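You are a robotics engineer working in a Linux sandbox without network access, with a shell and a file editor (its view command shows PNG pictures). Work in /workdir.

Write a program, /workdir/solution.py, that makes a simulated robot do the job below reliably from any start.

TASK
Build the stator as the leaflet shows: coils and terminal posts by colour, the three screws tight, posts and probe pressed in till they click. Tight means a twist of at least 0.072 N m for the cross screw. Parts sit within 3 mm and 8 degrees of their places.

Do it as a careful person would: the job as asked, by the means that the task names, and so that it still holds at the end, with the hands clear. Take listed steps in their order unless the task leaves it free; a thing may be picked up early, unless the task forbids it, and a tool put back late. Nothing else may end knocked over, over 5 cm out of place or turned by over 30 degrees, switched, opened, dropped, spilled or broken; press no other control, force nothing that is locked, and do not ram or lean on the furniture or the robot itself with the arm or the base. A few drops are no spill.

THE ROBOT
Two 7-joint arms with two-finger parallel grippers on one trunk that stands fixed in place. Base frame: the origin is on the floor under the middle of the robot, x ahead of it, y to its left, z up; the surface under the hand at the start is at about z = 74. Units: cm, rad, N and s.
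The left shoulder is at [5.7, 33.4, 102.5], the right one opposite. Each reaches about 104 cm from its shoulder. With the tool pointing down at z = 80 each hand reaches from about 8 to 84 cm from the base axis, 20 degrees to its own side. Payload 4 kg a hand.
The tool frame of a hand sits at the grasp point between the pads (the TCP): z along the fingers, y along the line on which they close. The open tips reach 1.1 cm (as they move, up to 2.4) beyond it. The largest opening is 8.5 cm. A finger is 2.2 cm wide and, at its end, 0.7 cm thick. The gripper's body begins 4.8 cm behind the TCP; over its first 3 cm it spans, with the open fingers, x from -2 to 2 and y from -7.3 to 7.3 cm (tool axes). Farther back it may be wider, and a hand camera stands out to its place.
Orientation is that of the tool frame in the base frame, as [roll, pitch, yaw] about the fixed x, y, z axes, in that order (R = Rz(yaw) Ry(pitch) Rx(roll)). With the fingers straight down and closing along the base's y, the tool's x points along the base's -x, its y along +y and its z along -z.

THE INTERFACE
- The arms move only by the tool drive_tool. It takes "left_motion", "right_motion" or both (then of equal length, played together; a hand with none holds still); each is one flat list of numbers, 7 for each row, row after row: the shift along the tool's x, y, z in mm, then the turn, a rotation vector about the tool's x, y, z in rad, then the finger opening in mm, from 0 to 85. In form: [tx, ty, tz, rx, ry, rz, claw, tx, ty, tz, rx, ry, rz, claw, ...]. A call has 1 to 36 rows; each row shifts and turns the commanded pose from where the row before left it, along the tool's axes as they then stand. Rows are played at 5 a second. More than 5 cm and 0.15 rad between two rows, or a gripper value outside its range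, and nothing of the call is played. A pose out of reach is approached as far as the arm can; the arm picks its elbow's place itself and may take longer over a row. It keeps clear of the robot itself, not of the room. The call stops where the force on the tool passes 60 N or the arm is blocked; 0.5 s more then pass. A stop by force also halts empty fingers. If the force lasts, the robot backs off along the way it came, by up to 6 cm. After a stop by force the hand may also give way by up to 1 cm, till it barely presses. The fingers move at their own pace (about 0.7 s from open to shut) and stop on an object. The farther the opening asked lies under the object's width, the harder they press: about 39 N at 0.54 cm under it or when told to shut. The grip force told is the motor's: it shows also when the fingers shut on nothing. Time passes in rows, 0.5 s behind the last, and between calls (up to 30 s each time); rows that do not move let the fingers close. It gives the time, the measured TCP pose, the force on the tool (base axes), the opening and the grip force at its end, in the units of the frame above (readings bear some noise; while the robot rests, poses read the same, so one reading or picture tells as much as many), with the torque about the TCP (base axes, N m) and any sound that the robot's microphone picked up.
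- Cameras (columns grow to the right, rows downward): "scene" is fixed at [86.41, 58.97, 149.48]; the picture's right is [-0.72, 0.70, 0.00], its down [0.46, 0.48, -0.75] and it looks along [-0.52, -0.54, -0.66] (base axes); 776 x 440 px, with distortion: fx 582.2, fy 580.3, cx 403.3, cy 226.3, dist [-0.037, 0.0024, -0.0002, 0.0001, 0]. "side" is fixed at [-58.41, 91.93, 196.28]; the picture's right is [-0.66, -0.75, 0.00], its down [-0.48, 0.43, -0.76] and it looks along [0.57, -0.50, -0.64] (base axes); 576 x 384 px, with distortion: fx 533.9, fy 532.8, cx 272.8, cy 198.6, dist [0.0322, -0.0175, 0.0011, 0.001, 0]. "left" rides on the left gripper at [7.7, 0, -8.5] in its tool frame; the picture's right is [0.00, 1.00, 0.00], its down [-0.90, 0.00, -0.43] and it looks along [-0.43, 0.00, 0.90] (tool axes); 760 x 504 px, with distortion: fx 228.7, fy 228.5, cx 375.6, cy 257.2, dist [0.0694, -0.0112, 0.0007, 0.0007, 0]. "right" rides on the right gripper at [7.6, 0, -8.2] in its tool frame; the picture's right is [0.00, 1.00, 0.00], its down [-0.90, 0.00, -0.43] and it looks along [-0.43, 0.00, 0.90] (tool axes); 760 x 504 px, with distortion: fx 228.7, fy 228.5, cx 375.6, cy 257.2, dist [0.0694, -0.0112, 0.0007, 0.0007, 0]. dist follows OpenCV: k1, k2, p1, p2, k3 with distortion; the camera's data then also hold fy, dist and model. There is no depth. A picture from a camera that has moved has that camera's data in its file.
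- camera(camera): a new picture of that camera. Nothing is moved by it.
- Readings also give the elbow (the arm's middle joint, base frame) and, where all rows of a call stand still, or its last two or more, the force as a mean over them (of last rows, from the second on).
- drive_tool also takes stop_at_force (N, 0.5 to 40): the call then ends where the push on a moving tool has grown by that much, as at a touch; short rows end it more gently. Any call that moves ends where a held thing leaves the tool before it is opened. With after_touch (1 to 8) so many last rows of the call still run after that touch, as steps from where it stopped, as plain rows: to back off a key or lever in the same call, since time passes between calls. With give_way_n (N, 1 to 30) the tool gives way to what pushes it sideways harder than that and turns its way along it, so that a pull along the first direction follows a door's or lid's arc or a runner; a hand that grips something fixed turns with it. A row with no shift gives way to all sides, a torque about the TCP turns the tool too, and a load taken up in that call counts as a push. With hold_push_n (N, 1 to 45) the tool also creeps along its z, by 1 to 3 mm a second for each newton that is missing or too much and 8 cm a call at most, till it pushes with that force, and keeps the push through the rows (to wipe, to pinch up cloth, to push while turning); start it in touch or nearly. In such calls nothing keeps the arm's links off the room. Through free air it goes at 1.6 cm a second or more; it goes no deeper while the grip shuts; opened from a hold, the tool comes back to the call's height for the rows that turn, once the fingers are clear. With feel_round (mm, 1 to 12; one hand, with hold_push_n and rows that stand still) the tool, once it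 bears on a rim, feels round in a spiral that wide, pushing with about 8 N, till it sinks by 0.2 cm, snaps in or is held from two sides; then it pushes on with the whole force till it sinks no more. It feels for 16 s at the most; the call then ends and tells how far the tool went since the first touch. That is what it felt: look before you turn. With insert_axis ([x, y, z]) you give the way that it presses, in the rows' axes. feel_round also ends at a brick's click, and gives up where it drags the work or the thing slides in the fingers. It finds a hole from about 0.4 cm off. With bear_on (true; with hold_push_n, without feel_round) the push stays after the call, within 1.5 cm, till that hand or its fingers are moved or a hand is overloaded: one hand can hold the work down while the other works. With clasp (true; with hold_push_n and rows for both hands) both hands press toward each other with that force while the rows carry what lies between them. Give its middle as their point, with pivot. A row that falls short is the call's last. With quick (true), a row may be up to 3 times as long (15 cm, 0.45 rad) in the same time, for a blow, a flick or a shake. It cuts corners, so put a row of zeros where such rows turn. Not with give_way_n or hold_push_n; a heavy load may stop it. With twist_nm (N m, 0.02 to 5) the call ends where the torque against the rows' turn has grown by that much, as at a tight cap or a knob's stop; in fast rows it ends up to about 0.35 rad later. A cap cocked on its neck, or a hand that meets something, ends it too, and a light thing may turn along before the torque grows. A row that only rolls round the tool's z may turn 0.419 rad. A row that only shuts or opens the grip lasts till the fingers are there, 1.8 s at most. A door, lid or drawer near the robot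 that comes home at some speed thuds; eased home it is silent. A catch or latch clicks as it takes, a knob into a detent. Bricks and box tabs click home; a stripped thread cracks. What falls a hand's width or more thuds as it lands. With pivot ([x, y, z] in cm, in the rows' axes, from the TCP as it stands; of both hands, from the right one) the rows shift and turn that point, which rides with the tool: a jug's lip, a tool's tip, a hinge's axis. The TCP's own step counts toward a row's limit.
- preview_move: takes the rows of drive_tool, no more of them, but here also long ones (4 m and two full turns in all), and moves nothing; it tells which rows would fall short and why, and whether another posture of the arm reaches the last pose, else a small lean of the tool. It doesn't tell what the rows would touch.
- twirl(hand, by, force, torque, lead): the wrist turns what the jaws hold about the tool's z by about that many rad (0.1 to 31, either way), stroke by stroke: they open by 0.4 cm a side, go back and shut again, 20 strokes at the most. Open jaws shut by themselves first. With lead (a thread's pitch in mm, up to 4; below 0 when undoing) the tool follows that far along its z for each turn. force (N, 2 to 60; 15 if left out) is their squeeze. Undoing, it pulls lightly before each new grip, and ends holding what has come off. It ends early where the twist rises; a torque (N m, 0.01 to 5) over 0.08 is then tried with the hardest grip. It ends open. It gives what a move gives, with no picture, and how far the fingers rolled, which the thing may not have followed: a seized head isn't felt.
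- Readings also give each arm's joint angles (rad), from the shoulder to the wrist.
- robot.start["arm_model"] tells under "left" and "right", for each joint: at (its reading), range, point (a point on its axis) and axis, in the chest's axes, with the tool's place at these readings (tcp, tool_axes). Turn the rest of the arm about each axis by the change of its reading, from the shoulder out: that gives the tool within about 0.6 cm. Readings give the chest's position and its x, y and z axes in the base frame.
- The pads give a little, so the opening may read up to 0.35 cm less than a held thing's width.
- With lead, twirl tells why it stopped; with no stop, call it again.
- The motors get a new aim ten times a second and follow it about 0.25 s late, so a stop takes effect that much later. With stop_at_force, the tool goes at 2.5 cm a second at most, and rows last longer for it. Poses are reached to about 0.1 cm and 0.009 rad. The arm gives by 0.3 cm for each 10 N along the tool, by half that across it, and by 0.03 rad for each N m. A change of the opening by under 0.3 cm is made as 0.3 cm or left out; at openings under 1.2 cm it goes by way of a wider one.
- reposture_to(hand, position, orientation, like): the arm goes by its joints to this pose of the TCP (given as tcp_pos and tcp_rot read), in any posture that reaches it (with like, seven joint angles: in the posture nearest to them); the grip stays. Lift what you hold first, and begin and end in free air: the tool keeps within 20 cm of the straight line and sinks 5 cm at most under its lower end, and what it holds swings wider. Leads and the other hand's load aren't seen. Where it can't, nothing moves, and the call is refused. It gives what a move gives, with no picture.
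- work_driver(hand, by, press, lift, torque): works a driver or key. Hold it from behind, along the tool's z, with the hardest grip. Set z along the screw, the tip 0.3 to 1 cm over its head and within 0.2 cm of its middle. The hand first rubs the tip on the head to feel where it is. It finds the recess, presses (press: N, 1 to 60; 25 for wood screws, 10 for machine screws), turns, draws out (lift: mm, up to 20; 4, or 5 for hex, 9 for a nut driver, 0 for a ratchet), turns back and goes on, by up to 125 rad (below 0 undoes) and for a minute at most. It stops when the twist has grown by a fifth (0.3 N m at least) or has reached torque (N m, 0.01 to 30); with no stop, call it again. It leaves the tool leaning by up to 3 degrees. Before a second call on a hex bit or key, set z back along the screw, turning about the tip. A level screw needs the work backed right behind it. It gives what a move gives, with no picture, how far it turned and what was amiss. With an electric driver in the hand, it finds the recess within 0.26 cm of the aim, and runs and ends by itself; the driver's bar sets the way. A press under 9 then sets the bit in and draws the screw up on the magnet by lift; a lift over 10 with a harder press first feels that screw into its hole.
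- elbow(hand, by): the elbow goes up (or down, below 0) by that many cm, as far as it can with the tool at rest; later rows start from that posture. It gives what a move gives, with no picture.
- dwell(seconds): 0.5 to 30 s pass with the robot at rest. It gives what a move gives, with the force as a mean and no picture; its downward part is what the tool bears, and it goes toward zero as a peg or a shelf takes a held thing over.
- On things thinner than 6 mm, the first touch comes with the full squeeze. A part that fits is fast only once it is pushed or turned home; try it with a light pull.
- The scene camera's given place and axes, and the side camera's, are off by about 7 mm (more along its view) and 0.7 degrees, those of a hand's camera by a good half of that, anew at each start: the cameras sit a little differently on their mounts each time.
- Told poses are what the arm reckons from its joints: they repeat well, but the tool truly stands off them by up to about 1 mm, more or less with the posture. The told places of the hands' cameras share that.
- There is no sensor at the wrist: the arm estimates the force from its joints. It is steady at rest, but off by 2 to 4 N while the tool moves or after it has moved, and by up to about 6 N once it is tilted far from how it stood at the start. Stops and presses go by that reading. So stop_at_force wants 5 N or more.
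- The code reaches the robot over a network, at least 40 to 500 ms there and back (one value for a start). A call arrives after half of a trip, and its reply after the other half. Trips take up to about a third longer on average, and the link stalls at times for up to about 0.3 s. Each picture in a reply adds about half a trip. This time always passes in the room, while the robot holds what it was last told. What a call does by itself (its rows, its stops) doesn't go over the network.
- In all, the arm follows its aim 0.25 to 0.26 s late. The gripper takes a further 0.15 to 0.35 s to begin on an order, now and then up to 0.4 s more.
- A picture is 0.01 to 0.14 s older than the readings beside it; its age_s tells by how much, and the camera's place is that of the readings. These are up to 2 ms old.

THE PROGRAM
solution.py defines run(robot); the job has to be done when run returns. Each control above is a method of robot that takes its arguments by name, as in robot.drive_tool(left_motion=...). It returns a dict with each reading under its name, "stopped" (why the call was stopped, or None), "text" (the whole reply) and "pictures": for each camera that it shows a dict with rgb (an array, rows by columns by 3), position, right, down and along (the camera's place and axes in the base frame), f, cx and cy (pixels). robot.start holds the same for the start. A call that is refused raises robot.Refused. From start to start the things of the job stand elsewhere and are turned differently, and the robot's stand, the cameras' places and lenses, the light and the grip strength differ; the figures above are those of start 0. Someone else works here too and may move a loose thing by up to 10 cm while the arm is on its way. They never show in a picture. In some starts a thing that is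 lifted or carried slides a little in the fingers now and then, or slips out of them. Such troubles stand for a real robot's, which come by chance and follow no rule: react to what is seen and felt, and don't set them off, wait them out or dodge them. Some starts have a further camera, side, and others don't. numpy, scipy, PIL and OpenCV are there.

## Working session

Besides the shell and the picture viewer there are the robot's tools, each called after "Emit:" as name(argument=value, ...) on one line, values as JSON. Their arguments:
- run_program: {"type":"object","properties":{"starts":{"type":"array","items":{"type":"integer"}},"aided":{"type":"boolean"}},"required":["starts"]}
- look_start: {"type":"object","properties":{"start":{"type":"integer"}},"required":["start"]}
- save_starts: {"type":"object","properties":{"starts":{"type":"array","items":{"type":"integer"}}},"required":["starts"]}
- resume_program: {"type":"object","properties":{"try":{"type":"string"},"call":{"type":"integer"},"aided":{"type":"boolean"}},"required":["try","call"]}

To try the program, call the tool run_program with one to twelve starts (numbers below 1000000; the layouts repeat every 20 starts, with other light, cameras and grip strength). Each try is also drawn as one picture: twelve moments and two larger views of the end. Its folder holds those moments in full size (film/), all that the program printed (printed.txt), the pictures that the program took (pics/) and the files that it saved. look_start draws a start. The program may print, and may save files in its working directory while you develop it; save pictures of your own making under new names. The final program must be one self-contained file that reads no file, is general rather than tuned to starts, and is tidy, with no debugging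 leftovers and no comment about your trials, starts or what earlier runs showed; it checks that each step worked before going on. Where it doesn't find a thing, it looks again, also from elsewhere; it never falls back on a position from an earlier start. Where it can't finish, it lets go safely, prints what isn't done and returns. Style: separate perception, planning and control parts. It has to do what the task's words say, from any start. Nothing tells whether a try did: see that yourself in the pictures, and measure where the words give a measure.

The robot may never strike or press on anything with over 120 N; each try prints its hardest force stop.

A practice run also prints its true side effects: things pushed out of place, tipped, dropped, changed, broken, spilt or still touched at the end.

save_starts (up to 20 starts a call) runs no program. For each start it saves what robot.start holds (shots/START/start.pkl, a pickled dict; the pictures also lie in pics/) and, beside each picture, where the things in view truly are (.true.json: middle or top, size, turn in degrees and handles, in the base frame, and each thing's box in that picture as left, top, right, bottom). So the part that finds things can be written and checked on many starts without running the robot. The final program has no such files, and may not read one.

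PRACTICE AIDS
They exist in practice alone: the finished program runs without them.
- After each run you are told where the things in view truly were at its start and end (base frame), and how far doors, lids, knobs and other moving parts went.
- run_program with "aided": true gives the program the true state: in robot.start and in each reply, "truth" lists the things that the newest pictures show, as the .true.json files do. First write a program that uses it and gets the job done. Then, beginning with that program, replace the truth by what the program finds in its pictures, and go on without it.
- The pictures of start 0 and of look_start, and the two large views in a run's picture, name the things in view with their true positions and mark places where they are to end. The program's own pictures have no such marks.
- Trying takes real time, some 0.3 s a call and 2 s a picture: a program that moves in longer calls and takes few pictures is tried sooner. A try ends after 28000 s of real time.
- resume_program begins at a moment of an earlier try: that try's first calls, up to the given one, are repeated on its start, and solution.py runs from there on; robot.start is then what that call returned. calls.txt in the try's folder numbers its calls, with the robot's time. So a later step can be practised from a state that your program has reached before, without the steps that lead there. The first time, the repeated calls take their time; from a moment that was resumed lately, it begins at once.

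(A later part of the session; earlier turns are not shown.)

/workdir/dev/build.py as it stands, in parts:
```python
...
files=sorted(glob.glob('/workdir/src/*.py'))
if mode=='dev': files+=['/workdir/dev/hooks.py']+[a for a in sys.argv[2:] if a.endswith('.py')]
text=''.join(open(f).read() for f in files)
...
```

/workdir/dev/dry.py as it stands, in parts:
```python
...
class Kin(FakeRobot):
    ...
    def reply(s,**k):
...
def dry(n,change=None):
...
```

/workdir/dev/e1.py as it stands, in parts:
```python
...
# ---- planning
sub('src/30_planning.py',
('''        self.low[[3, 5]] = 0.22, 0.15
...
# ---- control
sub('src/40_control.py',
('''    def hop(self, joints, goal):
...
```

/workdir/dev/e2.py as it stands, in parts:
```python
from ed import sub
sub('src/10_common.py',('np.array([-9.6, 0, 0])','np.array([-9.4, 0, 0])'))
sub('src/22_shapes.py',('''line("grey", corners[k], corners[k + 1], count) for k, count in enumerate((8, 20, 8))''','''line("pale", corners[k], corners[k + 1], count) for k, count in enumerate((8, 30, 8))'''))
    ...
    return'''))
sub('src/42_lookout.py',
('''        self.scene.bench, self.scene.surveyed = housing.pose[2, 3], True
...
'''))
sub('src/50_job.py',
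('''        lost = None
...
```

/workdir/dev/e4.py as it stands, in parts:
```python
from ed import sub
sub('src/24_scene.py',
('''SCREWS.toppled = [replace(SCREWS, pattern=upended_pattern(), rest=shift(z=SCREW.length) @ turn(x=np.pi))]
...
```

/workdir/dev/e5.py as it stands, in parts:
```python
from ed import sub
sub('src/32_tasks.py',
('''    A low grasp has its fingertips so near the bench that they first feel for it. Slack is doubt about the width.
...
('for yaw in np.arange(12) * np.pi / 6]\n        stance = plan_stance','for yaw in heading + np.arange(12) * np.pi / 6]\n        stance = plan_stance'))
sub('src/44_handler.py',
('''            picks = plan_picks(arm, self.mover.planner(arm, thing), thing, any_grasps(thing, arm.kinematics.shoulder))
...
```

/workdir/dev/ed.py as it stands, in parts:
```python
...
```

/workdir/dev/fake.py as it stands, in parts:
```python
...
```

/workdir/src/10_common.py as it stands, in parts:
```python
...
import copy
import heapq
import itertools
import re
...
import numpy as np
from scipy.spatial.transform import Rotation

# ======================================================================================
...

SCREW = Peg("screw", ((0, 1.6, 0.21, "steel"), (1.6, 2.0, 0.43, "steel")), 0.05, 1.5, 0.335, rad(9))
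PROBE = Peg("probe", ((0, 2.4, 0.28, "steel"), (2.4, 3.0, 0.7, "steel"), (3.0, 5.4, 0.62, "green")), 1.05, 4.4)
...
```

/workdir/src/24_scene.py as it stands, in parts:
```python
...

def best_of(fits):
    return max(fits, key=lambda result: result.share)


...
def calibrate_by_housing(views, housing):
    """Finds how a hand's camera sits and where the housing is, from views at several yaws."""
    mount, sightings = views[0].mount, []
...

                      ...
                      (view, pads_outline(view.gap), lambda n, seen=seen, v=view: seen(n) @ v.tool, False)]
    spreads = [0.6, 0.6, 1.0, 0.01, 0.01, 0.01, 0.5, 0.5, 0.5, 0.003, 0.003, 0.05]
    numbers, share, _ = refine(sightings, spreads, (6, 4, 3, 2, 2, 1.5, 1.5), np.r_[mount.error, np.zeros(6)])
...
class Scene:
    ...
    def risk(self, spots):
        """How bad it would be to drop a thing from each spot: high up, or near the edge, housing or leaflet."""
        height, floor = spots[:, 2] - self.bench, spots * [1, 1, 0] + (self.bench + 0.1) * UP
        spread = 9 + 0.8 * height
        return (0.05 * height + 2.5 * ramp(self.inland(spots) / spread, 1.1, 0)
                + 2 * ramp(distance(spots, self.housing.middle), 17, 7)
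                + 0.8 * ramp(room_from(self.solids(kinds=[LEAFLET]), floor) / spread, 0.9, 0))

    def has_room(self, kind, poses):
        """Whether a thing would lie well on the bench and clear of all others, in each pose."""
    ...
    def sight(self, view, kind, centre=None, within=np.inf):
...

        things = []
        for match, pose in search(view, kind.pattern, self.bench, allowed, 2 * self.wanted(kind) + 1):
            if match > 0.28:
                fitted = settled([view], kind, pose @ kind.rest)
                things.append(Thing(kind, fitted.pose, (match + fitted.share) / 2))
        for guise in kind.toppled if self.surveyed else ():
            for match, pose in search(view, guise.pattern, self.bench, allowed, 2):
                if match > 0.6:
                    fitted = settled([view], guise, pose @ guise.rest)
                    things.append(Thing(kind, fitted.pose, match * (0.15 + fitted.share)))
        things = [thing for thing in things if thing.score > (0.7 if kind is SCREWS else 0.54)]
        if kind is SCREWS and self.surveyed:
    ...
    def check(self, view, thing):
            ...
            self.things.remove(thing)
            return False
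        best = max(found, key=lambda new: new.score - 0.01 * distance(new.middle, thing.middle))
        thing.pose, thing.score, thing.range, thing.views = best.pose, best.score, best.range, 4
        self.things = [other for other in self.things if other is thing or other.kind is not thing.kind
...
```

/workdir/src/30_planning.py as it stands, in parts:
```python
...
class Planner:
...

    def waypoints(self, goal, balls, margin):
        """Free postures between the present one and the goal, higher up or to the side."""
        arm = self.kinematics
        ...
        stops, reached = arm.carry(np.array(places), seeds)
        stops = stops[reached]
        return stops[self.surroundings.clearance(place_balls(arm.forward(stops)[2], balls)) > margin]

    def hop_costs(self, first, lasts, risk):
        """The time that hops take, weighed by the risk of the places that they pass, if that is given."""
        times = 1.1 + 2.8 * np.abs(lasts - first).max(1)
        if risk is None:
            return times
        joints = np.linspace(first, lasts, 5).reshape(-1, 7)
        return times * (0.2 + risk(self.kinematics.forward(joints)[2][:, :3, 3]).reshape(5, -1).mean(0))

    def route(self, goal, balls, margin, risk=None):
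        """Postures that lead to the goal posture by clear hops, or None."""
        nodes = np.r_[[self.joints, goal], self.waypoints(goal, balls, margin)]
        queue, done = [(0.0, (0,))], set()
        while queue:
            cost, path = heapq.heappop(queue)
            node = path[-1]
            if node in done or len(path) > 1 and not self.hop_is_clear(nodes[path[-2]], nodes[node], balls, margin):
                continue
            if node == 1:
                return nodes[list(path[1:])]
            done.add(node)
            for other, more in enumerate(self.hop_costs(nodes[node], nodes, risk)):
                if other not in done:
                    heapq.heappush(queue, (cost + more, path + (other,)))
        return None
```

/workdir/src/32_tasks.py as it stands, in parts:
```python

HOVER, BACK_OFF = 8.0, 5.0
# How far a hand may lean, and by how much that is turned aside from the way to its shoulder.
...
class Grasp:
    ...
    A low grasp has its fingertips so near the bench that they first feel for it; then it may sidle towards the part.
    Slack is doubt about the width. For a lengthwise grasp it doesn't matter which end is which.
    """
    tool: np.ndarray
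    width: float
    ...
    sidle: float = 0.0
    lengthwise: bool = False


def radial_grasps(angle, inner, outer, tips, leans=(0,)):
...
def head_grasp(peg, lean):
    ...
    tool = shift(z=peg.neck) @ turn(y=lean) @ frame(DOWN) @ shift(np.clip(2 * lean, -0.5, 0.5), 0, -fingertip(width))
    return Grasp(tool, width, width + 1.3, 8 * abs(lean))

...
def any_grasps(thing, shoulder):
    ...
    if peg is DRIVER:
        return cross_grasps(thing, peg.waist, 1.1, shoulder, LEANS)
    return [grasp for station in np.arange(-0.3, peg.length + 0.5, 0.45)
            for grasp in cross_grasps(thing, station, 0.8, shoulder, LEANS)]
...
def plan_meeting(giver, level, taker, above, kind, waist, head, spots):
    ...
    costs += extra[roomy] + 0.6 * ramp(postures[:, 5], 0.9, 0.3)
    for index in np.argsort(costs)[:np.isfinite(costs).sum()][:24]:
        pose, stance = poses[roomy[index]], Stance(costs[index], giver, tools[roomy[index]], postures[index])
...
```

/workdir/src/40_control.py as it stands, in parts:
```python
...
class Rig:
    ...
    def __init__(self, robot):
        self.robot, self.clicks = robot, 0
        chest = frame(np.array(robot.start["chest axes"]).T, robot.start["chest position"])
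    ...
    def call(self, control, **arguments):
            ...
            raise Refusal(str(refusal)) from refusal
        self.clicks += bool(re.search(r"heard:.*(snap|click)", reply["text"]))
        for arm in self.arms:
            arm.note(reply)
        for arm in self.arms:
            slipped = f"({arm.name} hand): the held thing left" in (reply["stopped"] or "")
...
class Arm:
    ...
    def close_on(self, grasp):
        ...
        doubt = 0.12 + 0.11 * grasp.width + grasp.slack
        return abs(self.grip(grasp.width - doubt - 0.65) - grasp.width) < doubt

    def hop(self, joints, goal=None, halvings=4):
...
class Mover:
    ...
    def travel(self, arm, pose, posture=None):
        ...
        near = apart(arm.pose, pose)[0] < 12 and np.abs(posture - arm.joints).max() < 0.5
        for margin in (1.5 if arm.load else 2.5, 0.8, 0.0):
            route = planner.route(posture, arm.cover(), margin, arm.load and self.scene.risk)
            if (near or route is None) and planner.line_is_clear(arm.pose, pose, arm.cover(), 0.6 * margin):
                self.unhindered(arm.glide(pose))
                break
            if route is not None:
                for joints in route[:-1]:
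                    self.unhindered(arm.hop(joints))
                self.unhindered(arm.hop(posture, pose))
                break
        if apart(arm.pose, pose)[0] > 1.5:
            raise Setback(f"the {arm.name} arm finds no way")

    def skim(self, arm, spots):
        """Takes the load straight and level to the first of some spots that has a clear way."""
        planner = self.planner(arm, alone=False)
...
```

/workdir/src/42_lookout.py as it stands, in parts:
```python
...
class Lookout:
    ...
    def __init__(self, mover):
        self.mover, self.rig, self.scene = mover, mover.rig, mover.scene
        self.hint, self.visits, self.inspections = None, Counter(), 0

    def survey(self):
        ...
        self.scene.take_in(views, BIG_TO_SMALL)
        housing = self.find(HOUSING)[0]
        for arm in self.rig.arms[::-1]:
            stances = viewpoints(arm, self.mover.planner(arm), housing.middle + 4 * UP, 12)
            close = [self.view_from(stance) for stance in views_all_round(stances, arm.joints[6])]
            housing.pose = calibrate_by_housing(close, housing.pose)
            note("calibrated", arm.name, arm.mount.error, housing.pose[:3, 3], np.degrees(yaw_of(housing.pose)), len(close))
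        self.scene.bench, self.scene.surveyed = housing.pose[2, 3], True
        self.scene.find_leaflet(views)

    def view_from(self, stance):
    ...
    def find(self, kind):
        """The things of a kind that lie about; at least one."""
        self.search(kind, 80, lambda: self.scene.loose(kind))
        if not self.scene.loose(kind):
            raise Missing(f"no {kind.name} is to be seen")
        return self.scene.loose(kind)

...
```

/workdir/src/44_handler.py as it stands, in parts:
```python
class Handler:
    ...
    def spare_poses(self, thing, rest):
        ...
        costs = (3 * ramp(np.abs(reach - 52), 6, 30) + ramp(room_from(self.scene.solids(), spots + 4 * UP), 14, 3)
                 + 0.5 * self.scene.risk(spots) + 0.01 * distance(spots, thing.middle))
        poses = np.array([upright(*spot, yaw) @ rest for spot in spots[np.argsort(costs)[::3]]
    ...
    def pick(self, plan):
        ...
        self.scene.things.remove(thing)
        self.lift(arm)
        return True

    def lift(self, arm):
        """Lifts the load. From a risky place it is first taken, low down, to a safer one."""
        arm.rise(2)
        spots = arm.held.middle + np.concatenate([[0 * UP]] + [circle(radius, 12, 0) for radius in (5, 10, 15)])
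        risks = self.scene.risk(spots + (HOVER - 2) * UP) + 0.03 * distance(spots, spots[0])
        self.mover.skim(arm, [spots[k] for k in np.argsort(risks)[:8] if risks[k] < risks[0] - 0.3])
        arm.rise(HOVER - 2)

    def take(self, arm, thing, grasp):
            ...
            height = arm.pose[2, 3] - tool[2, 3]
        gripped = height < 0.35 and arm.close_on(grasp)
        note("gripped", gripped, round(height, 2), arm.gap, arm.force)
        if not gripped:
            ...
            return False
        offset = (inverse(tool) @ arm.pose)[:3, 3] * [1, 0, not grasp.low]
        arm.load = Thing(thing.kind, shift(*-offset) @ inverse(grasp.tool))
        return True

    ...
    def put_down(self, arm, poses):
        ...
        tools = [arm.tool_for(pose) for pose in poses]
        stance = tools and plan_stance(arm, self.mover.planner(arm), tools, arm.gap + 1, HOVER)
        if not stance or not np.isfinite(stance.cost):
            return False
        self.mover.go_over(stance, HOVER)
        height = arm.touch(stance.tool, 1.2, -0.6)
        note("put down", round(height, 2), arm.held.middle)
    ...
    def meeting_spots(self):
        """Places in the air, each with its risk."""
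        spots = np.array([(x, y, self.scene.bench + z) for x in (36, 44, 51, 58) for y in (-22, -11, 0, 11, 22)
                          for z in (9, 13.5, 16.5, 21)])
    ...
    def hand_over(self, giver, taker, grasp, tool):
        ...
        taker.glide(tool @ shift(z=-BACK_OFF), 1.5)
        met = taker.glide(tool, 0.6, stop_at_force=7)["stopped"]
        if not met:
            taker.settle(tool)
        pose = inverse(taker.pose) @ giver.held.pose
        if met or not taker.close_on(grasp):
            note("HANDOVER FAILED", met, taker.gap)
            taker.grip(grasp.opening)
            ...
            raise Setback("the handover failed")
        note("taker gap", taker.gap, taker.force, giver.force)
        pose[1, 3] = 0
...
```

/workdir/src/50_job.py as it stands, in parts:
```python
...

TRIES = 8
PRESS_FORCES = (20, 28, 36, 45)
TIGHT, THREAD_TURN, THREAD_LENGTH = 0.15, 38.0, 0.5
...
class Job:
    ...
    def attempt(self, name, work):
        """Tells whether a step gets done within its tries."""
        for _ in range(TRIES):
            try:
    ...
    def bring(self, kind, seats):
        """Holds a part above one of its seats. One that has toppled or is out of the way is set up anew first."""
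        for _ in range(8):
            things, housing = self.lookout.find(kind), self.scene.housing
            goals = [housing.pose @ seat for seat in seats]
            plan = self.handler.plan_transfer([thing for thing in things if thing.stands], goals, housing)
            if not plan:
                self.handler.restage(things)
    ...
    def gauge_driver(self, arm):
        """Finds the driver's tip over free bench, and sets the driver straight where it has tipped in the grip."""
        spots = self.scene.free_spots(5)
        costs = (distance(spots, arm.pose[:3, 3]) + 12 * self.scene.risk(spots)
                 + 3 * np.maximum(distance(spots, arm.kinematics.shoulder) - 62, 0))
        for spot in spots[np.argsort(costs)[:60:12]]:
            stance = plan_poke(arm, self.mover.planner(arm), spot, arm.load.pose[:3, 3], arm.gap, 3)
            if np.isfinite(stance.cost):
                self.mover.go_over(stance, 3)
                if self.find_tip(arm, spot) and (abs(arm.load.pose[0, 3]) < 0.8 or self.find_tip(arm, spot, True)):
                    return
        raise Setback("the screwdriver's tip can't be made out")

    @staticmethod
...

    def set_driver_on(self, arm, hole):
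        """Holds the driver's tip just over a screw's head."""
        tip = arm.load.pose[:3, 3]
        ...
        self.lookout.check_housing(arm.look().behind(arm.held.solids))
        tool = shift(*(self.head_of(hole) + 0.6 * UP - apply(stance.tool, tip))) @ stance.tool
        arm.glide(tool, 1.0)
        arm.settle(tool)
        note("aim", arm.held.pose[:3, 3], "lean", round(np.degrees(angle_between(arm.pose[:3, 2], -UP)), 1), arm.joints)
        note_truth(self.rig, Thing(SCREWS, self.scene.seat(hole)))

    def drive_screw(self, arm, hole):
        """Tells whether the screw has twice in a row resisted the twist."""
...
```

```bash
cd /workdir && cp -r src tmp/src_before42 && cat > dev/ed42.py <<'E'
from ed import sub
sub('src/10_common.py',
 ('(1.6, 2.0, 0.43, "steel")), 0.05, 1.5, 0.335','(1.6, 2.0, 0.43, "steel")), -0.15, 1.3, 0.335'),
 ('from scipy.spatial.transform import Rotation\n','from scipy.sparse.csgraph import dijkstra\nfrom scipy.spatial.transform import Rotation\n'),
 ('import heapq\n',''))
sub('src/24_scene.py',
 ('''    """Finds how a hand's camera sits and where the housing is, from views at several yaws."""''',
  '''    """Finds how a hand's camera sits and where the housing is, from views at several yaws. Its height is known."""'''),
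 ('0.5, 0.5, 0.5, 0.003, 0.003, 0.05]','0.5, 0.5, 0.02, 0.003, 0.003, 0.05]'),
 ('''        """How bad it would be to drop a thing from each spot: high up, or near the edge, housing or leaflet."""
        height, floor = spots[:, 2] - self.bench, spots * [1, 1, 0] + (self.bench + 0.1) * UP
        spread = 9 + 0.8 * height
        return (0.05 * height + 2.5 * ramp(self.inland(spots) / spread, 1.1, 0)
                + 2 * ramp(distance(spots, self.housing.middle), 17, 7)
                + 0.8 * ramp(room_from(self.solids(kinds=[LEAFLET]), floor) / spread, 0.9, 0))
''','''        """How bad it would be to drop a thing from each spot: high up, or near the edge, housing or leaflet."""
        height, floor = spots[:, 2] - self.bench, spots * [1, 1, 0] + (self.bench + 0.1) * UP
        bounce = ramp(height, 5.5, 12)
        spread = 12 + 18 * bounce
        return (0.02 * height + 0.5 * bounce + 7 * ramp(self.inland(spots) / spread, 1, 0) ** 2
                + (0.3 + 1.4 * bounce) * ramp(distance(spots, self.housing.middle), 17, 7)
                + 0.9 * ramp(room_from(self.solids(kinds=[LEAFLET]), floor) / spread, 0.9, 0))
'''))
sub('src/30_planning.py',
 ('''    def waypoints(self, goal, balls, margin):
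        """Free postures between the present one and the goal, higher up or to the side."""''',
  '''    def detours(self, goal):
        """Postures between the present one and the goal, higher up or to the side."""'''),
 ('''        stops = stops[reached]
        return stops[self.surroundings.clearance(place_balls(arm.forward(stops)[2], balls)) > margin]
''','''        return stops[reached]

    def lanes(self, goal):
        """Postures all along the way and beside it, with the tool as high and as turned as at either end."""
        seeds = np.array([self.joints, goal])
        tools = self.kinematics.forward(seeds)[2]
        ends = tools[:, :3, 3]
        spots = ends[0] + grid(*[np.arange(-96, 97, 8.0)] * 2, 0)
        spots = np.r_[ends, spots[distance(spots[:, None], np.linspace(*ends, 12)).min(1) < 17]]
        stops = [(frame(tool[:3, :3], (*spot[:2], z)), seed) for tool, seed in zip(tools, seeds) if tool[2, 2] < -0.6
                 for z in np.unique(ends[:, 2].round(1)) for spot in spots]
        if not stops:
            return seeds[:0]
        postures, reached = self.kinematics.solve(*map(np.array, zip(*stops)), 20)
        return postures[reached & self.arm_is_clear(postures)]
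'''),
 ('''    def hop_costs(self, first, lasts, risk):
        """The time that hops take, weighed by the risk of the places that they pass, if that is given."""
        times = 1.1 + 2.8 * np.abs(lasts - first).max(1)
        if risk is None:
            return times
        joints = np.linspace(first, lasts, 5).reshape(-1, 7)
        return times * (0.2 + risk(self.kinematics.forward(joints)[2][:, :3, 3]).reshape(5, -1).mean(0))

    def route(self, goal, balls, margin, risk=None):
        """Postures that lead to the goal posture by clear hops, or None."""
        nodes = np.r_[[self.joints, goal], self.waypoints(goal, balls, margin)]
        queue, done = [(0.0, (0,))], set()
        while queue:
            cost, path = heapq.heappop(queue)
            node = path[-1]
            if node in done or len(path) > 1 and not self.hop_is_clear(nodes[path[-2]], nodes[node], balls, margin):
                continue
            if node == 1:
                return nodes[list(path[1:])]
            done.add(node)
            for other, more in enumerate(self.hop_costs(nodes[node], nodes, risk)):
                if other not in done:
                    heapq.heappush(queue, (cost + more, path + (other,)))
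        return None
''','''    def hop_costs(self, nodes, risk):
        """The time that hops between postures take, weighed by the risk of the poses that they pass, if given."""
        costs = 1.1 + 2.8 * np.abs(nodes[:, None] - nodes).max(2)
        for k in range(len(nodes)) if risk else ():
            joints = nodes[k] + np.array([1, 3, 5])[:, None, None] / 6 * (nodes[k:] - nodes[k])
            risks = risk(self.kinematics.forward(joints.reshape(-1, 7))[2]).reshape(3, -1).mean(0)
            costs[k:, k] = costs[k, k:] = 0.3 + (costs[k, k:] - 0.8) * (0.15 + risks)
        return costs

    def route(self, goal, balls, margin, risk=None):
        """Postures that lead to the goal posture by clear hops, or None. Hops are tested as they come in question."""
        stops = np.r_[self.detours(goal), self.lanes(goal)] if risk else self.detours(goal)
        room = self.surroundings.clearance(place_balls(self.kinematics.forward(np.r_[[goal], stops])[2], balls))
        nodes = np.r_[[self.joints, goal], stops[room[1:] > margin]]
        costs, clear = self.hop_costs(nodes, risk), {}
        for _ in range(1500):
            following, path = dijkstra(costs, indices=1, return_predecessors=True)[1], [0]
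            if following[0] < 0:
                break
            while path[-1] != 1:
                path.append(following[path[-1]])
            for hop in sorted(zip(path, path[1:]), key=min):
                clear[hop] = hop in clear or self.hop_is_clear(*nodes[list(hop)], balls, margin)
                if not clear[hop]:
                    costs[hop] = costs[hop[::-1]] = np.inf
                    break
            else:
                return nodes[path[1:]]
        return None
'''))
sub('src/32_tasks.py',
 ('HOVER, BACK_OFF = 8.0, 5.0','HOVER, CARRY, BACK_OFF = 8.0, 3.0, 5.0'),
 ('''    Slack is doubt about the width. For a lengthwise grasp it doesn't matter which end is which.
''','''    Slack is doubt about the width. For a lengthwise grasp it doesn't matter which end is which.
    Fingers that shut on nothing try again, deeper by the reserve.
'''),
 ('''    lengthwise: bool = False
''','''    lengthwise: bool = False
    reserve: float = 0.0
'''),
 ('return Grasp(tool, width, width + 1.3, 8 * abs(lean))','return Grasp(tool, width, width + 1.3, 8 * abs(lean), reserve=0.25)'),
 ('''        return cross_grasps(thing, peg.waist, 1.1, shoulder, LEANS)
''','''        return [replace(grasp, cost=grasp.cost + 0.25 * abs(station - peg.waist))
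                for station in (peg.waist, 16.6, 8.8, 6.0, 3.2)
                for grasp in cross_grasps(thing, station, 1.3, shoulder, LEANS)]
'''))
sub('src/40_control.py',
 ('self.robot, self.clicks = robot, 0','self.robot, self.clicks, self.clock = robot, 0, 0.0'),
 ('''reply["text"]))
        for arm in self.arms:
            arm.note(reply)''','''reply["text"]))
        self.clock = reply.get("clock") or self.clock
        for arm in self.arms:
            arm.note(reply)'''),
 ('''        return abs(self.grip(grasp.width - doubt - 0.65) - grasp.width) < doubt
''','''        if self.grip(grasp.width - doubt - 0.65) < grasp.width - doubt and grasp.reserve:
            note("DEEPER", self.gap)
            self.grip(grasp.width + 0.8)
            self.glide(self.pose @ shift(z=grasp.reserve + 0.1), 0.15, stop_at_force=6)
            self.grip(grasp.width - doubt - 0.65)
        return abs(self.gap - grasp.width) < doubt
'''),
 ('''        for margin in (1.5 if arm.load else 2.5, 0.8, 0.0):
            route = planner.route(posture, arm.cover(), margin, arm.load and self.scene.risk)
            if (near or route is None) and planner.line_is_clear(arm.pose, pose, arm.cover(), 0.6 * margin):
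                self.unhindered(arm.glide(pose))
                break
            if route is not None:
                for joints in route[:-1]:
                    self.unhindered(arm.hop(joints))
                self.unhindered(arm.hop(posture, pose))
                break
''','''        for margin in (1.5 if arm.load else 2.5, 0.8, 0.0):
            straight = planner.line_is_clear(arm.pose, pose, arm.cover(), 0.6 * margin)
            route = None if near and straight else planner.route(posture, arm.cover(), margin, self.drop_risk(arm))
            if route is not None:
                for joints in route[:-1]:
                    self.unhindered(arm.hop(joints))
                self.unhindered(arm.hop(posture, pose))
                break
            if straight:
                self.unhindered(arm.glide(pose))
                break
'''),
 ('''    def skim(self, arm, spots):
''','''    def drop_risk(self, arm):
        """For an arm with a load, a function that tells how bad it would be to lose that at some tool poses."""
        return arm.load and (lambda tools: self.scene.risk(tools[:, :3, :3] @ arm.load.middle + tools[:, :3, 3]))

    def over_bare_bench(self, arm, tip, costs):
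        """Holds a tip, given in the tool frame, over one free spot after another, and yields each.

        Costs is a function that rates spots.
        """
        spots = self.scene.free_spots(5)
        remote = 3 * np.maximum(distance(spots, arm.kinematics.shoulder) - 62, 0)
        for spot in spots[np.argsort(costs(spots) + remote)[:60:12]]:
            stance = plan_poke(arm, self.planner(arm), spot, tip, arm.gap, CARRY)
            if np.isfinite(stance.cost):
                self.go_over(stance, CARRY)
                yield spot

    def skim(self, arm, spots):
'''))
sub('src/42_lookout.py',
 ('self.hint, self.visits, self.inspections = None, Counter(), 0','self.hint, self.visits, self.inspections, self.deadline = None, Counter(), 0, np.inf'),
 ('''        housing = self.find(HOUSING)[0]
        for arm in self.rig.arms[::-1]:
            stances''','''        housing, levels = self.find(HOUSING)[0], []
        for arm in self.rig.arms[::-1]:
            levels.append(self.feel_bench(arm))
            stances'''),
 ('calibrate_by_housing(close, housing.pose)','calibrate_by_housing(close, raised(housing.pose, levels[-1] - housing.pose[2, 3]))'),
 ('''        self.scene.bench, self.scene.surveyed = housing.pose[2, 3], True
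        self.scene.find_leaflet(views)
''','''        self.scene.bench, self.scene.surveyed = np.mean(levels), True
        self.scene.find_leaflet(views)

    def feel_bench(self, arm):
        """The height at which an arm's fingertips meet the bench."""
        tip, housing = fingertip(arm.gap) * UP, self.scene.housing.middle
        for spot in self.mover.over_bare_bench(arm, tip, lambda spots: distance(spots, housing)
                                               + 0.3 * distance(spots, arm.kinematics.shoulder)):
            height = arm.touch(shift(*spot - apply(arm.pose, tip)) @ arm.pose, 1.0, -1.2)
            note("bench", arm.name, spot, round(height, 2), arm.gap)
            arm.rise(HOVER)
            if abs(height) < 0.7:
                return spot[2] + height
        raise Setback("the bench can't be felt")
'''),
 ('''        self.search(kind, 80, lambda: self.scene.loose(kind))
        if not self.scene.loose(kind):
            raise Missing(f"no {kind.name} is to be seen")
''','''        self.search(kind, 80, lambda: self.scene.loose(kind) or self.rig.clock > self.deadline)
        if not self.scene.loose(kind) or self.rig.clock > self.deadline:
            raise Missing(f"no {kind.name} is to be had")
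'''))
sub('src/44_handler.py',
 ('+ 0.5 * self.scene.risk(spots) + 0.01','+ 0.5 * self.scene.risk(spots + HOVER * UP) + 0.01'),
 ('''        self.lift(arm)
        return True

    def lift(self, arm):
        """Lifts the load. From a risky place it is first taken, low down, to a safer one."""
        arm.rise(2)
        spots = arm.held.middle + np.concatenate([[0 * UP]] + [circle(radius, 12, 0) for radius in (5, 10, 15)])
        risks = self.scene.risk(spots + (HOVER - 2) * UP) + 0.03 * distance(spots, spots[0])
        self.mover.skim(arm, [spots[k] for k in np.argsort(risks)[:8] if risks[k] < risks[0] - 0.3])
        arm.rise(HOVER - 2)
''','''        arm.rise(CARRY)
        return True
'''),
 ('''        gripped = height < 0.35 and arm.close_on(grasp)
''','''        offset = (inverse(tool) @ arm.pose)[:3, 3] * [1, 0, not grasp.low]
        gripped = height < 0.35 and arm.close_on(grasp)
'''),
 ('''            return False
        offset = (inverse(tool) @ arm.pose)[:3, 3] * [1, 0, not grasp.low]
''','''            return False
'''),
 ('tools, arm.gap + 1, HOVER)','tools, arm.gap + 1, CARRY)'),
 ('''        self.mover.go_over(stance, HOVER)
        height = arm.touch(stance.tool, 1.2, -0.6)''','''        self.mover.go_over(stance, CARRY)
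        height = arm.touch(stance.tool, 1.2, -0.6)'''),
 ('for x in (36, 44, 51, 58) for y','for x in (36, 44, 51, 58, 64) for y'),
 ('''        met = taker.glide(tool, 0.6, stop_at_force=7)["stopped"]
        if not met:
            taker.settle(tool)
        pose = inverse(taker.pose) @ giver.held.pose
        if met or not taker.close_on(grasp):
''','''        met = taker.glide(tool, 0.6, stop_at_force=7)["stopped"]
        if not met:
            taker.settle(tool)
        pose = inverse(taker.pose) @ giver.held.pose
        if apart(taker.pose, tool)[0] > 0.35 or not taker.close_on(grasp):
'''),
 ('note("taker gap", taker.gap,','note("taker gap", taker.gap, bool(met),'))
sub('src/50_job.py',
 ('TRIES = 8\n','TRIES, PATIENCE = 8, 1500.0\n'),
 ('''        """Tells whether a step gets done within its tries."""
''','''        """Tells whether a step gets done within its tries. Things are sought for as long as patience lasts."""
        self.lookout.deadline = self.rig.clock + PATIENCE
'''),
 ('''        spots = self.scene.free_spots(5)
        costs = (distance(spots, arm.pose[:3, 3]) + 12 * self.scene.risk(spots)
                 + 3 * np.maximum(distance(spots, arm.kinematics.shoulder) - 62, 0))
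        for spot in spots[np.argsort(costs)[:60:12]]:
            stance = plan_poke(arm, self.mover.planner(arm), spot, arm.load.pose[:3, 3], arm.gap, 3)
            if np.isfinite(stance.cost):
                self.mover.go_over(stance, 3)
                if self.find_tip(arm, spot) and (abs(arm.load.pose[0, 3]) < 0.8 or self.find_tip(arm, spot, True)):
                    return
        raise Setback("the screwdriver's tip can't be made out")
''','''        def costs(spots):
            return distance(spots, arm.pose[:3, 3]) + 18 * self.scene.risk(spots + DRIVER.length / 2 * UP)

        for spot in self.mover.over_bare_bench(arm, DRIVER_TIP, costs):
            for straighten in (False, True):
                if not self.find_tip(arm, spot, straighten):
                    break
                if abs(arm.load.pose[0, 3]) < 0.8:
                    return
        raise Setback("the screwdriver doesn't sit straight in the hand")
'''.replace('DRIVER_TIP','arm.load.pose[:3, 3]')),
 ('''    def set_driver_on(self, arm, hole):
        """Holds the driver's tip just over a screw's head."""''','''    def set_driver_on(self, arm, hole):
        """Holds the driver's tip just over a screw's head. Tells whether the way there was free."""'''),
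 ('''        tool = shift(*(self.head_of(hole) + 0.6 * UP - apply(stance.tool, tip))) @ stance.tool
        arm.glide(tool, 1.0)
        arm.settle(tool)
''','''        tool = shift(*(self.head_of(hole) + 0.6 * UP - apply(stance.tool, tip))) @ stance.tool
        if arm.glide(tool, 1.0, stop_at_force=9)["stopped"]:
            arm.rise(2)
            return False
        arm.settle(tool)
'''),
 ('''        note_truth(self.rig, Thing(SCREWS, self.scene.seat(hole)))
''','''        note_truth(self.rig, Thing(SCREWS, self.scene.seat(hole)))
        return True
'''),
 ('''        for _ in range(8):
            self.gauge_driver(arm)
            self.set_driver_on(arm, hole)
            if self.drive_screw(arm, hole):
''','''        for count in range(12):
            if count % 2 == 0:
                self.gauge_driver(arm)
            if self.set_driver_on(arm, hole) and self.drive_screw(arm, hole):
'''))
E
cd dev && python ed42.py && cat > t64.py <<'E'
from t50 import *
d='/workdir/runs/041_start40'
sc=scene_from(d); L=open(d+'/log.txt').read().splitlines()
i=max(i for i,l in enumerate(L) if 'LOST in' in l); import re; k0=int(re.search(r'v(\d+)',L[i])[1]); print(L[i])
st=ld(sorted(glob.glob(d+'/cp_*.pkl'),key=lambda f:int(f.split('cp_')[1][:-4]))[-1]); sc.fitted=[Thing(**{**t,'kind':KINDS[t['kind']]}) for t in st['fitted']]
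sc.things=[t for t in sc.things if t.kind in (HOUSING,RACK,LEAFLET)]
for k in range(k0+1,k0+22):
    v=saved_view(d,k); tr=[t for t in v.truth if 'driver' in t['name']]
    if not tr: continue
    walls=sc.solids(kinds=[HOUSING]); out=[]
    def allowed(spots):
        near=np.flatnonzero((distance(spots,sc.housing.middle)<16)&(distance(spots, v.eye) < 1.5 * (v.eye[2] - sc.bench)))
        return near[~crosses(walls,v.eye,spots[near],0.1)]
    for name,w in (('plain',v),('behind',v.behind(walls[1:])),('against',v.against(walls))):
        r=search(w,SCREWDRIVER.pattern,sc.bench+PLATE_TOP,allowed,2)
        for m,p in r[:1]:
            f=settled([v.behind(walls[1:])],SCREWDRIVER,p@SCREWDRIVER.rest); out.append(f"{name} {m:.2f} {f.share:.2f} e{distance(apply(f.pose,DRIVER.middle),tr[0]['centre']):.1f}")
    print(k,round(distance(v.eye,tr[0]['centre'])),out)
E
OMP_NUM_THREADS=1 python t64.py
```

```text
[585 t=1347 v80]    LOST in drive_tool screwdriver [51.68  0.56 92.02] [4.63, 3.72]
81 11 ['plain 0.79 0.35 e0.8', 'behind 0.77 0.37 e0.8', 'against 0.78 0.35 e0.8']
82 9 ['plain 0.77 0.52 e0.9', 'behind 0.75 0.56 e0.2', 'against 0.80 0.52 e0.9']
83 18 []
84 16 ['plain 0.58 0.14 e1.5', 'behind 0.51 0.15 e1.4', 'against 0.61 0.68 e0.5']
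86 21 ['plain 0.57 0.16 e11.1', 'behind 0.50 0.24 e10.9', 'against 0.57 0.16 e11.1']
87 8 ['plain 0.65 0.48 e0.2', 'behind 0.59 0.50 e0.2', 'against 0.66 0.33 e0.1']
89 8 ['plain 0.87 0.56 e0.3', 'behind 0.80 0.54 e0.3', 'against 0.87 0.56 e0.3']
91 17 ['plain 0.56 0.19 e9.9', 'behind 0.50 0.25 e9.2', 'against 0.52 0.38 e9.6']
92 37 []
93 28 []
94 24 ['plain 0.53 0.24 e9.1', 'behind 0.56 0.14 e9.4', 'against 0.51 0.08 e10.1']
95 23 ['plain 0.83 0.73 e0.4', 'behind 0.82 0.74 e0.5', 'against 0.83 0.73 e0.4']
96 30 []
97 21 []
101 38 []
```

```bash
cd /workdir && python - <<'E'
import glob,re,numpy as np
good=[];bad=[]
for f in sorted(glob.glob('runs/03[678]_start*/log.txt')+glob.glob('runs/041_start*/log.txt')):
    L=open(f).read().splitlines()
    for i,l in enumerate(L):
        m=re.search(r'pick screwdriver \S+ \[(.*?)\] (\S+)',l)
        if m:
            n=' '.join(L[i+1:i+4]); g=re.search(r'gripped (\S+)',n)
            if g: (good if g[1]=='True' else bad).append((float(m[2]),f[5:16],m[1]))
print(sorted(g[0] for g in good)); 
from collections import Counter
print(Counter((b[1],tuple(np.array(b[2].split(),float).round(-0)[:2].astype(int).tolist()),round(b[0],1)) for b in bad))
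E
grep -h "dragged\|NOT THERE" runs/041_start4[013]/log.txt | cut -d' ' -f4- | cut -c1-70 | awk '{k=$1" "$2" "int($4)" "int($5); c[k]++} END{for(k in c) print c[k],k}' | sort -rn | head -12
```

```text
[0.67, 0.7, 0.71, 0.72, 0.72, 0.72, 0.73, 0.73, 0.74, 0.74, 0.74, 0.76, 0.76, 0.76, 0.76, 0.76, 0.76, 0.77, 0.78, 0.78, 0.78, 0.79, 0.79, 0.79, 0.79, 0.79, 0.8, 0.8, 0.8, 0.8, 0.81, 0.81, 0.81, 0.81, 0.81, 0.81, 0.81, 0.81, 0.81, 0.81, 0.81, 0.82, 0.82, 0.82, 0.82, 0.83, 0.83, 0.83, 0.83, 0.83, 0.83, 0.84, 0.84, 0.84, 0.85, 0.85, 0.85, 0.85, 0.85, 0.86, 0.86, 0.87, 0.87, 0.88, 0.88, 0.93]
Counter({('036_start14', (31, -45), 0.8): 8, ('036_start4/', (30, -11), 0.8): 2})
7 NOT THERE 0 53
4 NOT THERE 0 46
4 NOT THERE 0 29
4 NOT THERE 0 0
3 NOT THERE 0 64
3 NOT THERE 0 52
2 NOT THERE 0 25
1 dragged screw 9 75
1 NOT THERE 0 65
1 NOT THERE 0 55
1 NOT THERE 0 51
1 NOT THERE 0 48
```

```bash
cd /workdir && cat > dev/ed43.py <<'E'
from ed import sub
sub('src/24_scene.py',
 ('''def best_of(fits):''','''def matches(view, kind, floor, allowed, most, least):
    """Where a kind's pattern shows on a floor: how well each place agrees by colour, and the fit to its edges."""
    return [(match, settled([view], kind, pose @ kind.rest))
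            for match, pose in search(view, kind.pattern, floor, allowed, most) if match > least]


def best_of(fits):'''),
 ('''        things = []
        for match, pose in search(view, kind.pattern, self.bench, allowed, 2 * self.wanted(kind) + 1):
            if match > 0.28:
                fitted = settled([view], kind, pose @ kind.rest)
                things.append(Thing(kind, fitted.pose, (match + fitted.share) / 2))
        for guise in kind.toppled if self.surveyed else ():
            for match, pose in search(view, guise.pattern, self.bench, allowed, 2):
                if match > 0.6:
                    fitted = settled([view], guise, pose @ guise.rest)
                    things.append(Thing(kind, fitted.pose, match * (0.15 + fitted.share)))
''','''        def over_plate(spots):
            near = np.flatnonzero(distance(spots, self.housing.middle) < 16)
            return near[~crosses(others, view.eye, spots[near], 0.1)]

        found = matches(view, kind, self.bench, allowed, 2 * self.wanted(kind) + 1, 0.28)
        if kind is SCREWDRIVER and self.surveyed:
            found += matches(view, kind, self.bench + PLATE_TOP, over_plate, 1, 0.62)
        things = [Thing(kind, fitted.pose, (match + fitted.share) / 2) for match, fitted in found]
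        things += [Thing(kind, fitted.pose, match * (0.15 + fitted.share)) for guise in kind.toppled if self.surveyed
                   for match, fitted in matches(view, guise, self.bench, allowed, 2, 0.6)]
'''))
s=open('/workdir/dev/hooks.py').read()
E
cd dev && python ed43.py && cat > t65.py <<'E'
from t50 import *
import re
class A: pass
for d,back in (('/workdir/runs/041_start40',-1),('/workdir/runs/041_start39',None)):
    sc=scene_from(d); L=open(d+'/log.txt').read().splitlines()
    ii=[i for i,l in enumerate(L) if 'LOST in' in l and 'driver' in l]; k0=int(re.search(r'v(\d+)',L[ii[back or 1]])[1]); print(L[ii[back or 1]])
    st=ld(sorted(glob.glob(d+'/cp_*.pkl'),key=lambda f:int(f.split('cp_')[1][:-4]))[8]); sc.fitted=[Thing(**{**t,'kind':KINDS[t['kind']]}) for t in st['fitted']]
    sc.things=[t for t in sc.things if t.kind in (HOUSING,RACK,LEAFLET,SENSOR,*TERMINALS.values())]
    from fake import FakeRobot
    rig=Rig(FakeRobot(int(d.split('start')[1])%20)); mv=Mover(rig,sc)
    for k in range(k0+1,k0+10):
        v=saved_view(d,k); tr=[t for t in v.truth if 'driver' in t['name']]
        if not tr: continue
        ts=sc.sight(v,SCREWDRIVER); print(k,[(round(t.score,2),round(distance(t.middle,tr[0]['centre']),1),round(t.middle[2],1)) for t in ts],end=' ')
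        if ts:
            t=max(ts,key=lambda t:t.score)
            for a in rig.arms: print(a.name[0],[(round(apply(p.grasp.tool,[0,0,2])[2],1),round(p.cost,1)) for p in plan_picks(a,mv.planner(a),t,any_grasps(t,a.kinematics.shoulder))[:3]],end=' ')
        print()
E
OMP_NUM_THREADS=1 python t65.py | sed 's/np.float64//g'
```

```text
[585 t=1347 v80]    LOST in drive_tool screwdriver [51.68  0.56 92.02] [4.63, 3.72]Traceback (most recent call last):
  File "/workdir/dev/t65.py", line 7, in <module>
    st=ld(sorted(glob.glob(d+'/cp_*.pkl'),key=lambda f:int(f.split('cp_')[1][:-4]))[8]); sc.fitted=[Thing(**{**t,'kind':KINDS[t['kind']]}) for t in st['fitted']]
          ~~~~~~~~~~~~~~~~~~~~~~~~~~~~~~~~~~~~~~~~~~~~~~~~~~~~~~~~~~~~~~~~~~~~~~~~~^^^
IndexError: list index out of range
```

```bash
cd /workdir/dev && export OMP_NUM_THREADS=1; (timeout 560 python dry.py 0 1 2 3 > /workdir/tmp/d1.txt 2>&1 &) ; timeout 560 python dry.py 6 16 18 10 > /workdir/tmp/d2.txt 2>&1; cat /workdir/tmp/d1.txt /workdir/tmp/d2.txt | cut -c1-420
```

```text
0 sim 1230 cpu 71 ok redCL redCL lowCL lowCL lueCL lueCL ringL crewL crewR crewR DRVL (down) DRVL <0> <0> <0> (down) luePL (down) luePL redPR lowPR robeR DRVL (down)
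screw 1: the hands find no place to meet
screw 1: the hands find no place to meet
1 sim 259 cpu 21 LEFT screw 1 redCL redCL lowCL lowCL lueCL lueCL ringL crewR ('SETBACK', 'screw 1', Setback('the hands find no place to meet')) (down) crewR ('SETBACK', 'screw 1', Setback('the hands find no place to meet')) (down)
2 sim 1235 cpu 76 ok redCL redCL lowCL lowCL lueCL lueCL ringL crewR crewL crewR DRVR <0> <0> <0> (down) luePR redPR lowPR robeR
3 sim 1311 cpu 79 ok redCR redCL lowCL lowCL lueCL lueCL ringL crewR crewR crewR DRVR <0> <0> <0> (down) luePR (down) luePR redPR lowPR (down) lowPR robeR
6 sim 1278 cpu 69 ok redCL redCL lowCL lowCL lueCL lueCL ringL crewR crewR (down) crewR crewR DRVR <6> <6> <0> (down) luePR redPR lowPR robeR
16 sim 1410 cpu 84 ok redCL redCR lowCR lowCL (down) lowCR lueCR lueCL ringL crewL crewR crewR DRVR (down) DRVL <6> <8> <0> (down) luePR redPR lowPR robeR DRVR (down)
tightening screw 1: the hands find no place to meet
tightening screw 1: the hands find no place to meet
18 sim 472 cpu 65 LEFT tightening screw 1 redCR redCL lowCL lowCL lueCL lueCL ringL crewR crewR crewR DRVR (down) DRVL ('SETBACK', 'tightening screw 1', Setback('the hands find no place to meet')) (down) DRVL ('SETBACK', 'tightening screw 1', Setback('the hands find no place to meet')) (down)
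10 sim 1262 cpu 77 ok redCL redCL lowCL lowCL lueCL lueCR ringR crewR crewL crewR DRVR <0> <0> <0> (down) luePR redPR lowPR robeR
```

```bash
cd /workdir/dev && export OMP_NUM_THREADS=1; python - <<'E'
from ed import sub
sub('src/32_tasks.py',('np.argsort(costs)[:np.isfinite(costs).sum()][:24]:','np.argsort(costs)[:np.isfinite(costs).sum()]:'))
E
sed -i 's/\[8\]); sc.fitted/[7]); sc.fitted/' t65.py; python t65.py | sed 's/np.float64//g'
cat > t66.py <<'E'
from dry import *
_hop=Arm.hop
def hop(s,j,g=None,h=4):
    r=_hop(s,j,g,h)
    if s.load: print('  ',s.load.kind.name[:8],s.held.middle.round(0),'inl',round(float(SC[0].inland(s.held.middle))),'risk',SC[0].risk(s.held.middle[None]).round(1),'t',round(s.rig.robot.t))
    return r
Arm.hop=hop
SC=[]
_pick=Handler.pick
def pick(s,p): print(p.thing.kind.name,p.thing.middle.round(0),'housing',s.scene.housing.middle.round(0)); return _pick(s,p)
Handler.pick=pick
dry(int(sys.argv[1]),SC.append)
E
(timeout 500 python dry.py 1 18 > /workdir/tmp/d1.txt 2>&1 &) ; timeout 500 python t66.py 4 | cut -c1-200 | head -95; sleep 60; cat /workdir/tmp/d1.txt | cut -c1-420
```

```text
[585 t=1347 v80]    LOST in drive_tool screwdriver [51.68  0.56 92.02] [4.63, 3.72]
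81 [((0.55), (1.1), (76.4))] l [((3.2), (2.6)), ((3.2), (2.8)), ((3.2), (3.2))] r [((3.2), (2.6)), ((3.2), (2.7)), ((3.2), (3.2))] 
82 [((0.61), (0.9), (76.5))] l [((3.2), (2.8)), ((3.2), (2.9)), ((3.2), (3.4))] r [((3.2), (2.7)), ((3.2), (2.8)), ((3.2), (3.2))] 
83 [] 
84 [] 
86 [] 
87 [((0.58), (0.2), (76.5))] l [((3.2), (2.6)), ((3.2), (2.8)), ((3.2), (3.2))] r [((3.2), (2.6)), ((3.2), (2.7)), ((3.2), (3.2))] 
89 [((0.66), (0.3), (76.5))] l [((3.2), (2.8)), ((3.2), (2.9)), ((3.2), (3.3))] r [((3.2), (2.7)), ((3.2), (2.8)), ((3.2), (3.2))] 
[764 t=1955 v128]    LOST in drive_tool screwdriver [67.05 14.89 92.32] [4.65, 3.89]
129 [((0.86), (0.3), (75.1)), ((0.8), (0.7), (76.3))] l [((6.0), (2.2)), ((6.0), (2.3)), ((6.0), (2.7))] r [] 
130 [((0.82), (0.3), (75.1)), ((0.7), (0.5), (76.4))] l [((6.0), (2.2)), ((6.0), (2.3)), ((6.0), (2.6))] r [] 
131 [((0.78), (0.4), (75.2)), ((0.55), (11.6), (75.2)), ((0.74), (0.3), (76.3))] l [((6.0), (2.2)), ((6.0), (2.3)), ((6.0), (2.7))] r [] 
132 [((0.77), (0.3), (75.1)), ((0.7), (0.4), (76.3))] l [((6.0), (2.2)), ((6.0), (2.3)), ((6.0), (2.7))] r [] 
133 [((0.76), (0.2), (75.1)), ((0.74), (0.4), (76.3))] l [((6.0), (2.2)), ((6.0), (2.3)), ((6.0), (2.7))] r [] 
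134 [((0.81), (0.3), (75.2)), ((0.56), (11.5), (75.2)), ((0.75), (0.7), (76.3))] l [((6.0), (2.2)), ((6.0), (2.3)), ((6.0), (2.6))] r [] 
135 [((0.77), (0.3), (75.2)), ((0.54), (11.1), (75.2)), ((0.69), (0.5), (76.3))] l [((6.0), (2.2)), ((6.0), (2.3)), ((6.0), (2.6))] r [] 
136 [((0.79), (0.3), (75.2)), ((0.73), (0.2), (76.3))] l [((6.0), (2.2)), ((6.0), (2.2)), ((6.0), (2.7))] r [] 
137 [((0.82), (0.3), (75.2)), ((0.56), (11.5), (75.1)), ((0.76), (0.7), (76.3))] l [((6.0), (2.2)), ((6.0), (2.3)), ((6.0), (2.7))] r [] 
red coil [49. 35. 77.] housing [34.  9. 74.]
   red coil [49. 35. 80.] inl 29 risk [0.2] t 26
   red coil [37.  9. 86.] inl 19 risk [3.5] t 29
red coil [38. 28. 77.] housing [34.  9. 74.]
   red coil [46. 28. 80.] inl 28 risk [0.2] t 55
   red coil [38. 12. 86.] inl 20 risk [3.4] t 57
   red coil [31.  9. 86.] inl 13 risk [4.8] t 59
yellow coil [51. 12. 77.] housing [34.  9. 74.]
   yellow c [43. -4. 80.] inl 25 risk [0.2] t 82
   yellow c [32.  7. 86.] inl 14 risk [4.4] t 84
yellow coil [52. 20. 77.] housing [34.  9. 74.]
   yellow c [52. 36. 80.] inl 28 risk [0.2] t 104
   yellow c [36. 12. 86.] inl 18 risk [3.7] t 107
blue coil [34. 36. 77.] housing [34.  9. 74.]
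   blue coi [42. 20. 86.] inl 24 risk [1.9] t 128
   blue coi [32. 12. 86.] inl 14 risk [4.4] t 130
blue coil [28. 23. 77.] housing [34.  9. 74.]
   blue coi [44. 23. 80.] inl 26 risk [0.2] t 160
   blue coi [52.  7. 80.] inl 34 risk [0.4] t 168
   blue coi [44.  7. 86.] inl 26 risk [2.4] t 170
   blue coi [36.  6. 86.] inl 18 risk [3.8] t 172
ring [ 31. -20.  74.] housing [34.  9. 74.]
   ring [26. -4. 77.] inl 8 risk [0.9] t 206
   ring [ 34. -20.  77.] inl 16 risk [0.1] t 209
   ring [34.  9. 89.] inl 16 risk [4.1] t 212
screw [ 53. -23.  74.] housing [34.  9. 74.]
   screw [ 52. -16.  78.] inl 34 risk [0.4] t 237
   screw [51. 22. 88.] inl 33 risk [1.3] t 245
   screw [51. 14. 84.] inl 33 risk [1.1] t 264
   screw [29.  6. 84.] inl 11 risk [4.2] t 266
screw [49.  1. 74.] housing [34.  9. 74.]
   screw [39. -6. 79.] inl 21 risk [0.1] t 300
   screw [ 36. -11.  84.] inl 18 risk [1.] t 308
   screw [39.  6. 84.] inl 21 risk [2.2] t 328
screw [46.  0. 74.] housing [34.  9. 74.]
   screw [47. -4. 79.] inl 29 risk [0.1] t 353
   screw [ 51. -22.  88.] inl 33 risk [1.3] t 359
   screw [34. 15. 84.] inl 16 risk [2.8] t 383
screwdriver [ 32. -32.  76.] housing [34.  9. 74.]
   screwdri [48. -8. 79.] inl 30 risk [0.1] t 421
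   screwdri [ 41. -10.  84.] inl 23 risk [0.9] t 424
   screwdri [51. 11. 85.] inl 33 risk [1.2] t 427
   screwdri [50. -7. 95.] inl 32 risk [1.5] t 456
   screwdri [29.  6. 95.] inl 11 risk [5.5] t 458
   screwdri [38. -5. 89.] inl 20 risk [2.2] t 622
   screwdri [40. -7. 87.] inl 22 risk [1.6] t 623
   screwdri [39.  6. 95.] inl 21 risk [3.5] t 632
   screwdri [40. -7. 87.] inl 22 risk [1.6] t 796
   screwdri [48. -7. 95.] inl 30 risk [1.4] t 805
   screwdri [34. 15. 95.] inl 16 risk [4.2] t 807
   screwdri [51. 11. 85.] inl 33 risk [1.2] t 972
   screwdri [ 41. -10.  84.] inl 23 risk [0.9] t 994
   screwdri [45. -4. 79.] inl 27 risk [0.1] t 997
   screwdri [ 32. -32.  79.] inl 14 risk [0.1] t 1001
blue post [ 59. -19.  75.] housing [34.  9. 74.]
   blue pos [ 43. -11.  78.] inl 25 risk [0.1] t 1033
   blue pos [54.  9. 86.] inl 34 risk [1.4] t 1038
   blue pos [51. 22. 90.] inl 33 risk [1.3] t 1041
   blue pos [34.  5. 87.] inl 16 risk [4.1] t 1061
red post [ 60. -24.  75.] housing [34.  9. 74.]
   red post [ 47. -21.  79.] inl 29 risk [0.1] t 1100
   red post [ 44. -11.  85.] inl 26 risk [1.] t 1109
   red post [38. 11. 87.] inl 20 risk [3.4] t 1129
yellow post [ 42. -22.  75.] housing [34.  9. 74.]
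   yellow p [ 33. -23.  80.] inl 15 risk [0.1] t 1163
   yellow p [ 44. -11.  85.] inl 26 risk [1.] t 1168
   yellow p [43. -0. 88.] inl 25 risk [2.] t 1187
   yellow p [30. 12. 87.] inl 12 risk [4.9] t 1190
probe [ 62. -34.  75.] housing [34.  9. 74.]
   probe [ 46. -27.  80.] inl 28 risk [0.2] t 1227
   probe [ 44. -11.  85.] inl 26 risk [1.] t 1232
   probe [ 40.  -5. 107.] inl 22 risk [2.3] t 1252
   probe [28.  9. 84.] inl 10 risk [4.5] t 1254
4 sim 1276 cpu 65 ok redCL redCL lowCL lowCL lueCL lueCR ringR crewR crewR crewL DRVL <0> <0> <0> (down) luePR redPR lowPR robeR
1 sim 1214 cpu 63 ok redCL redCL lowCL lowCL lueCL lueCL ringL crewR crewR crewR DRVR <0> <0> <0> (down) luePR redPR lowPR (down) lowPR robeR
```

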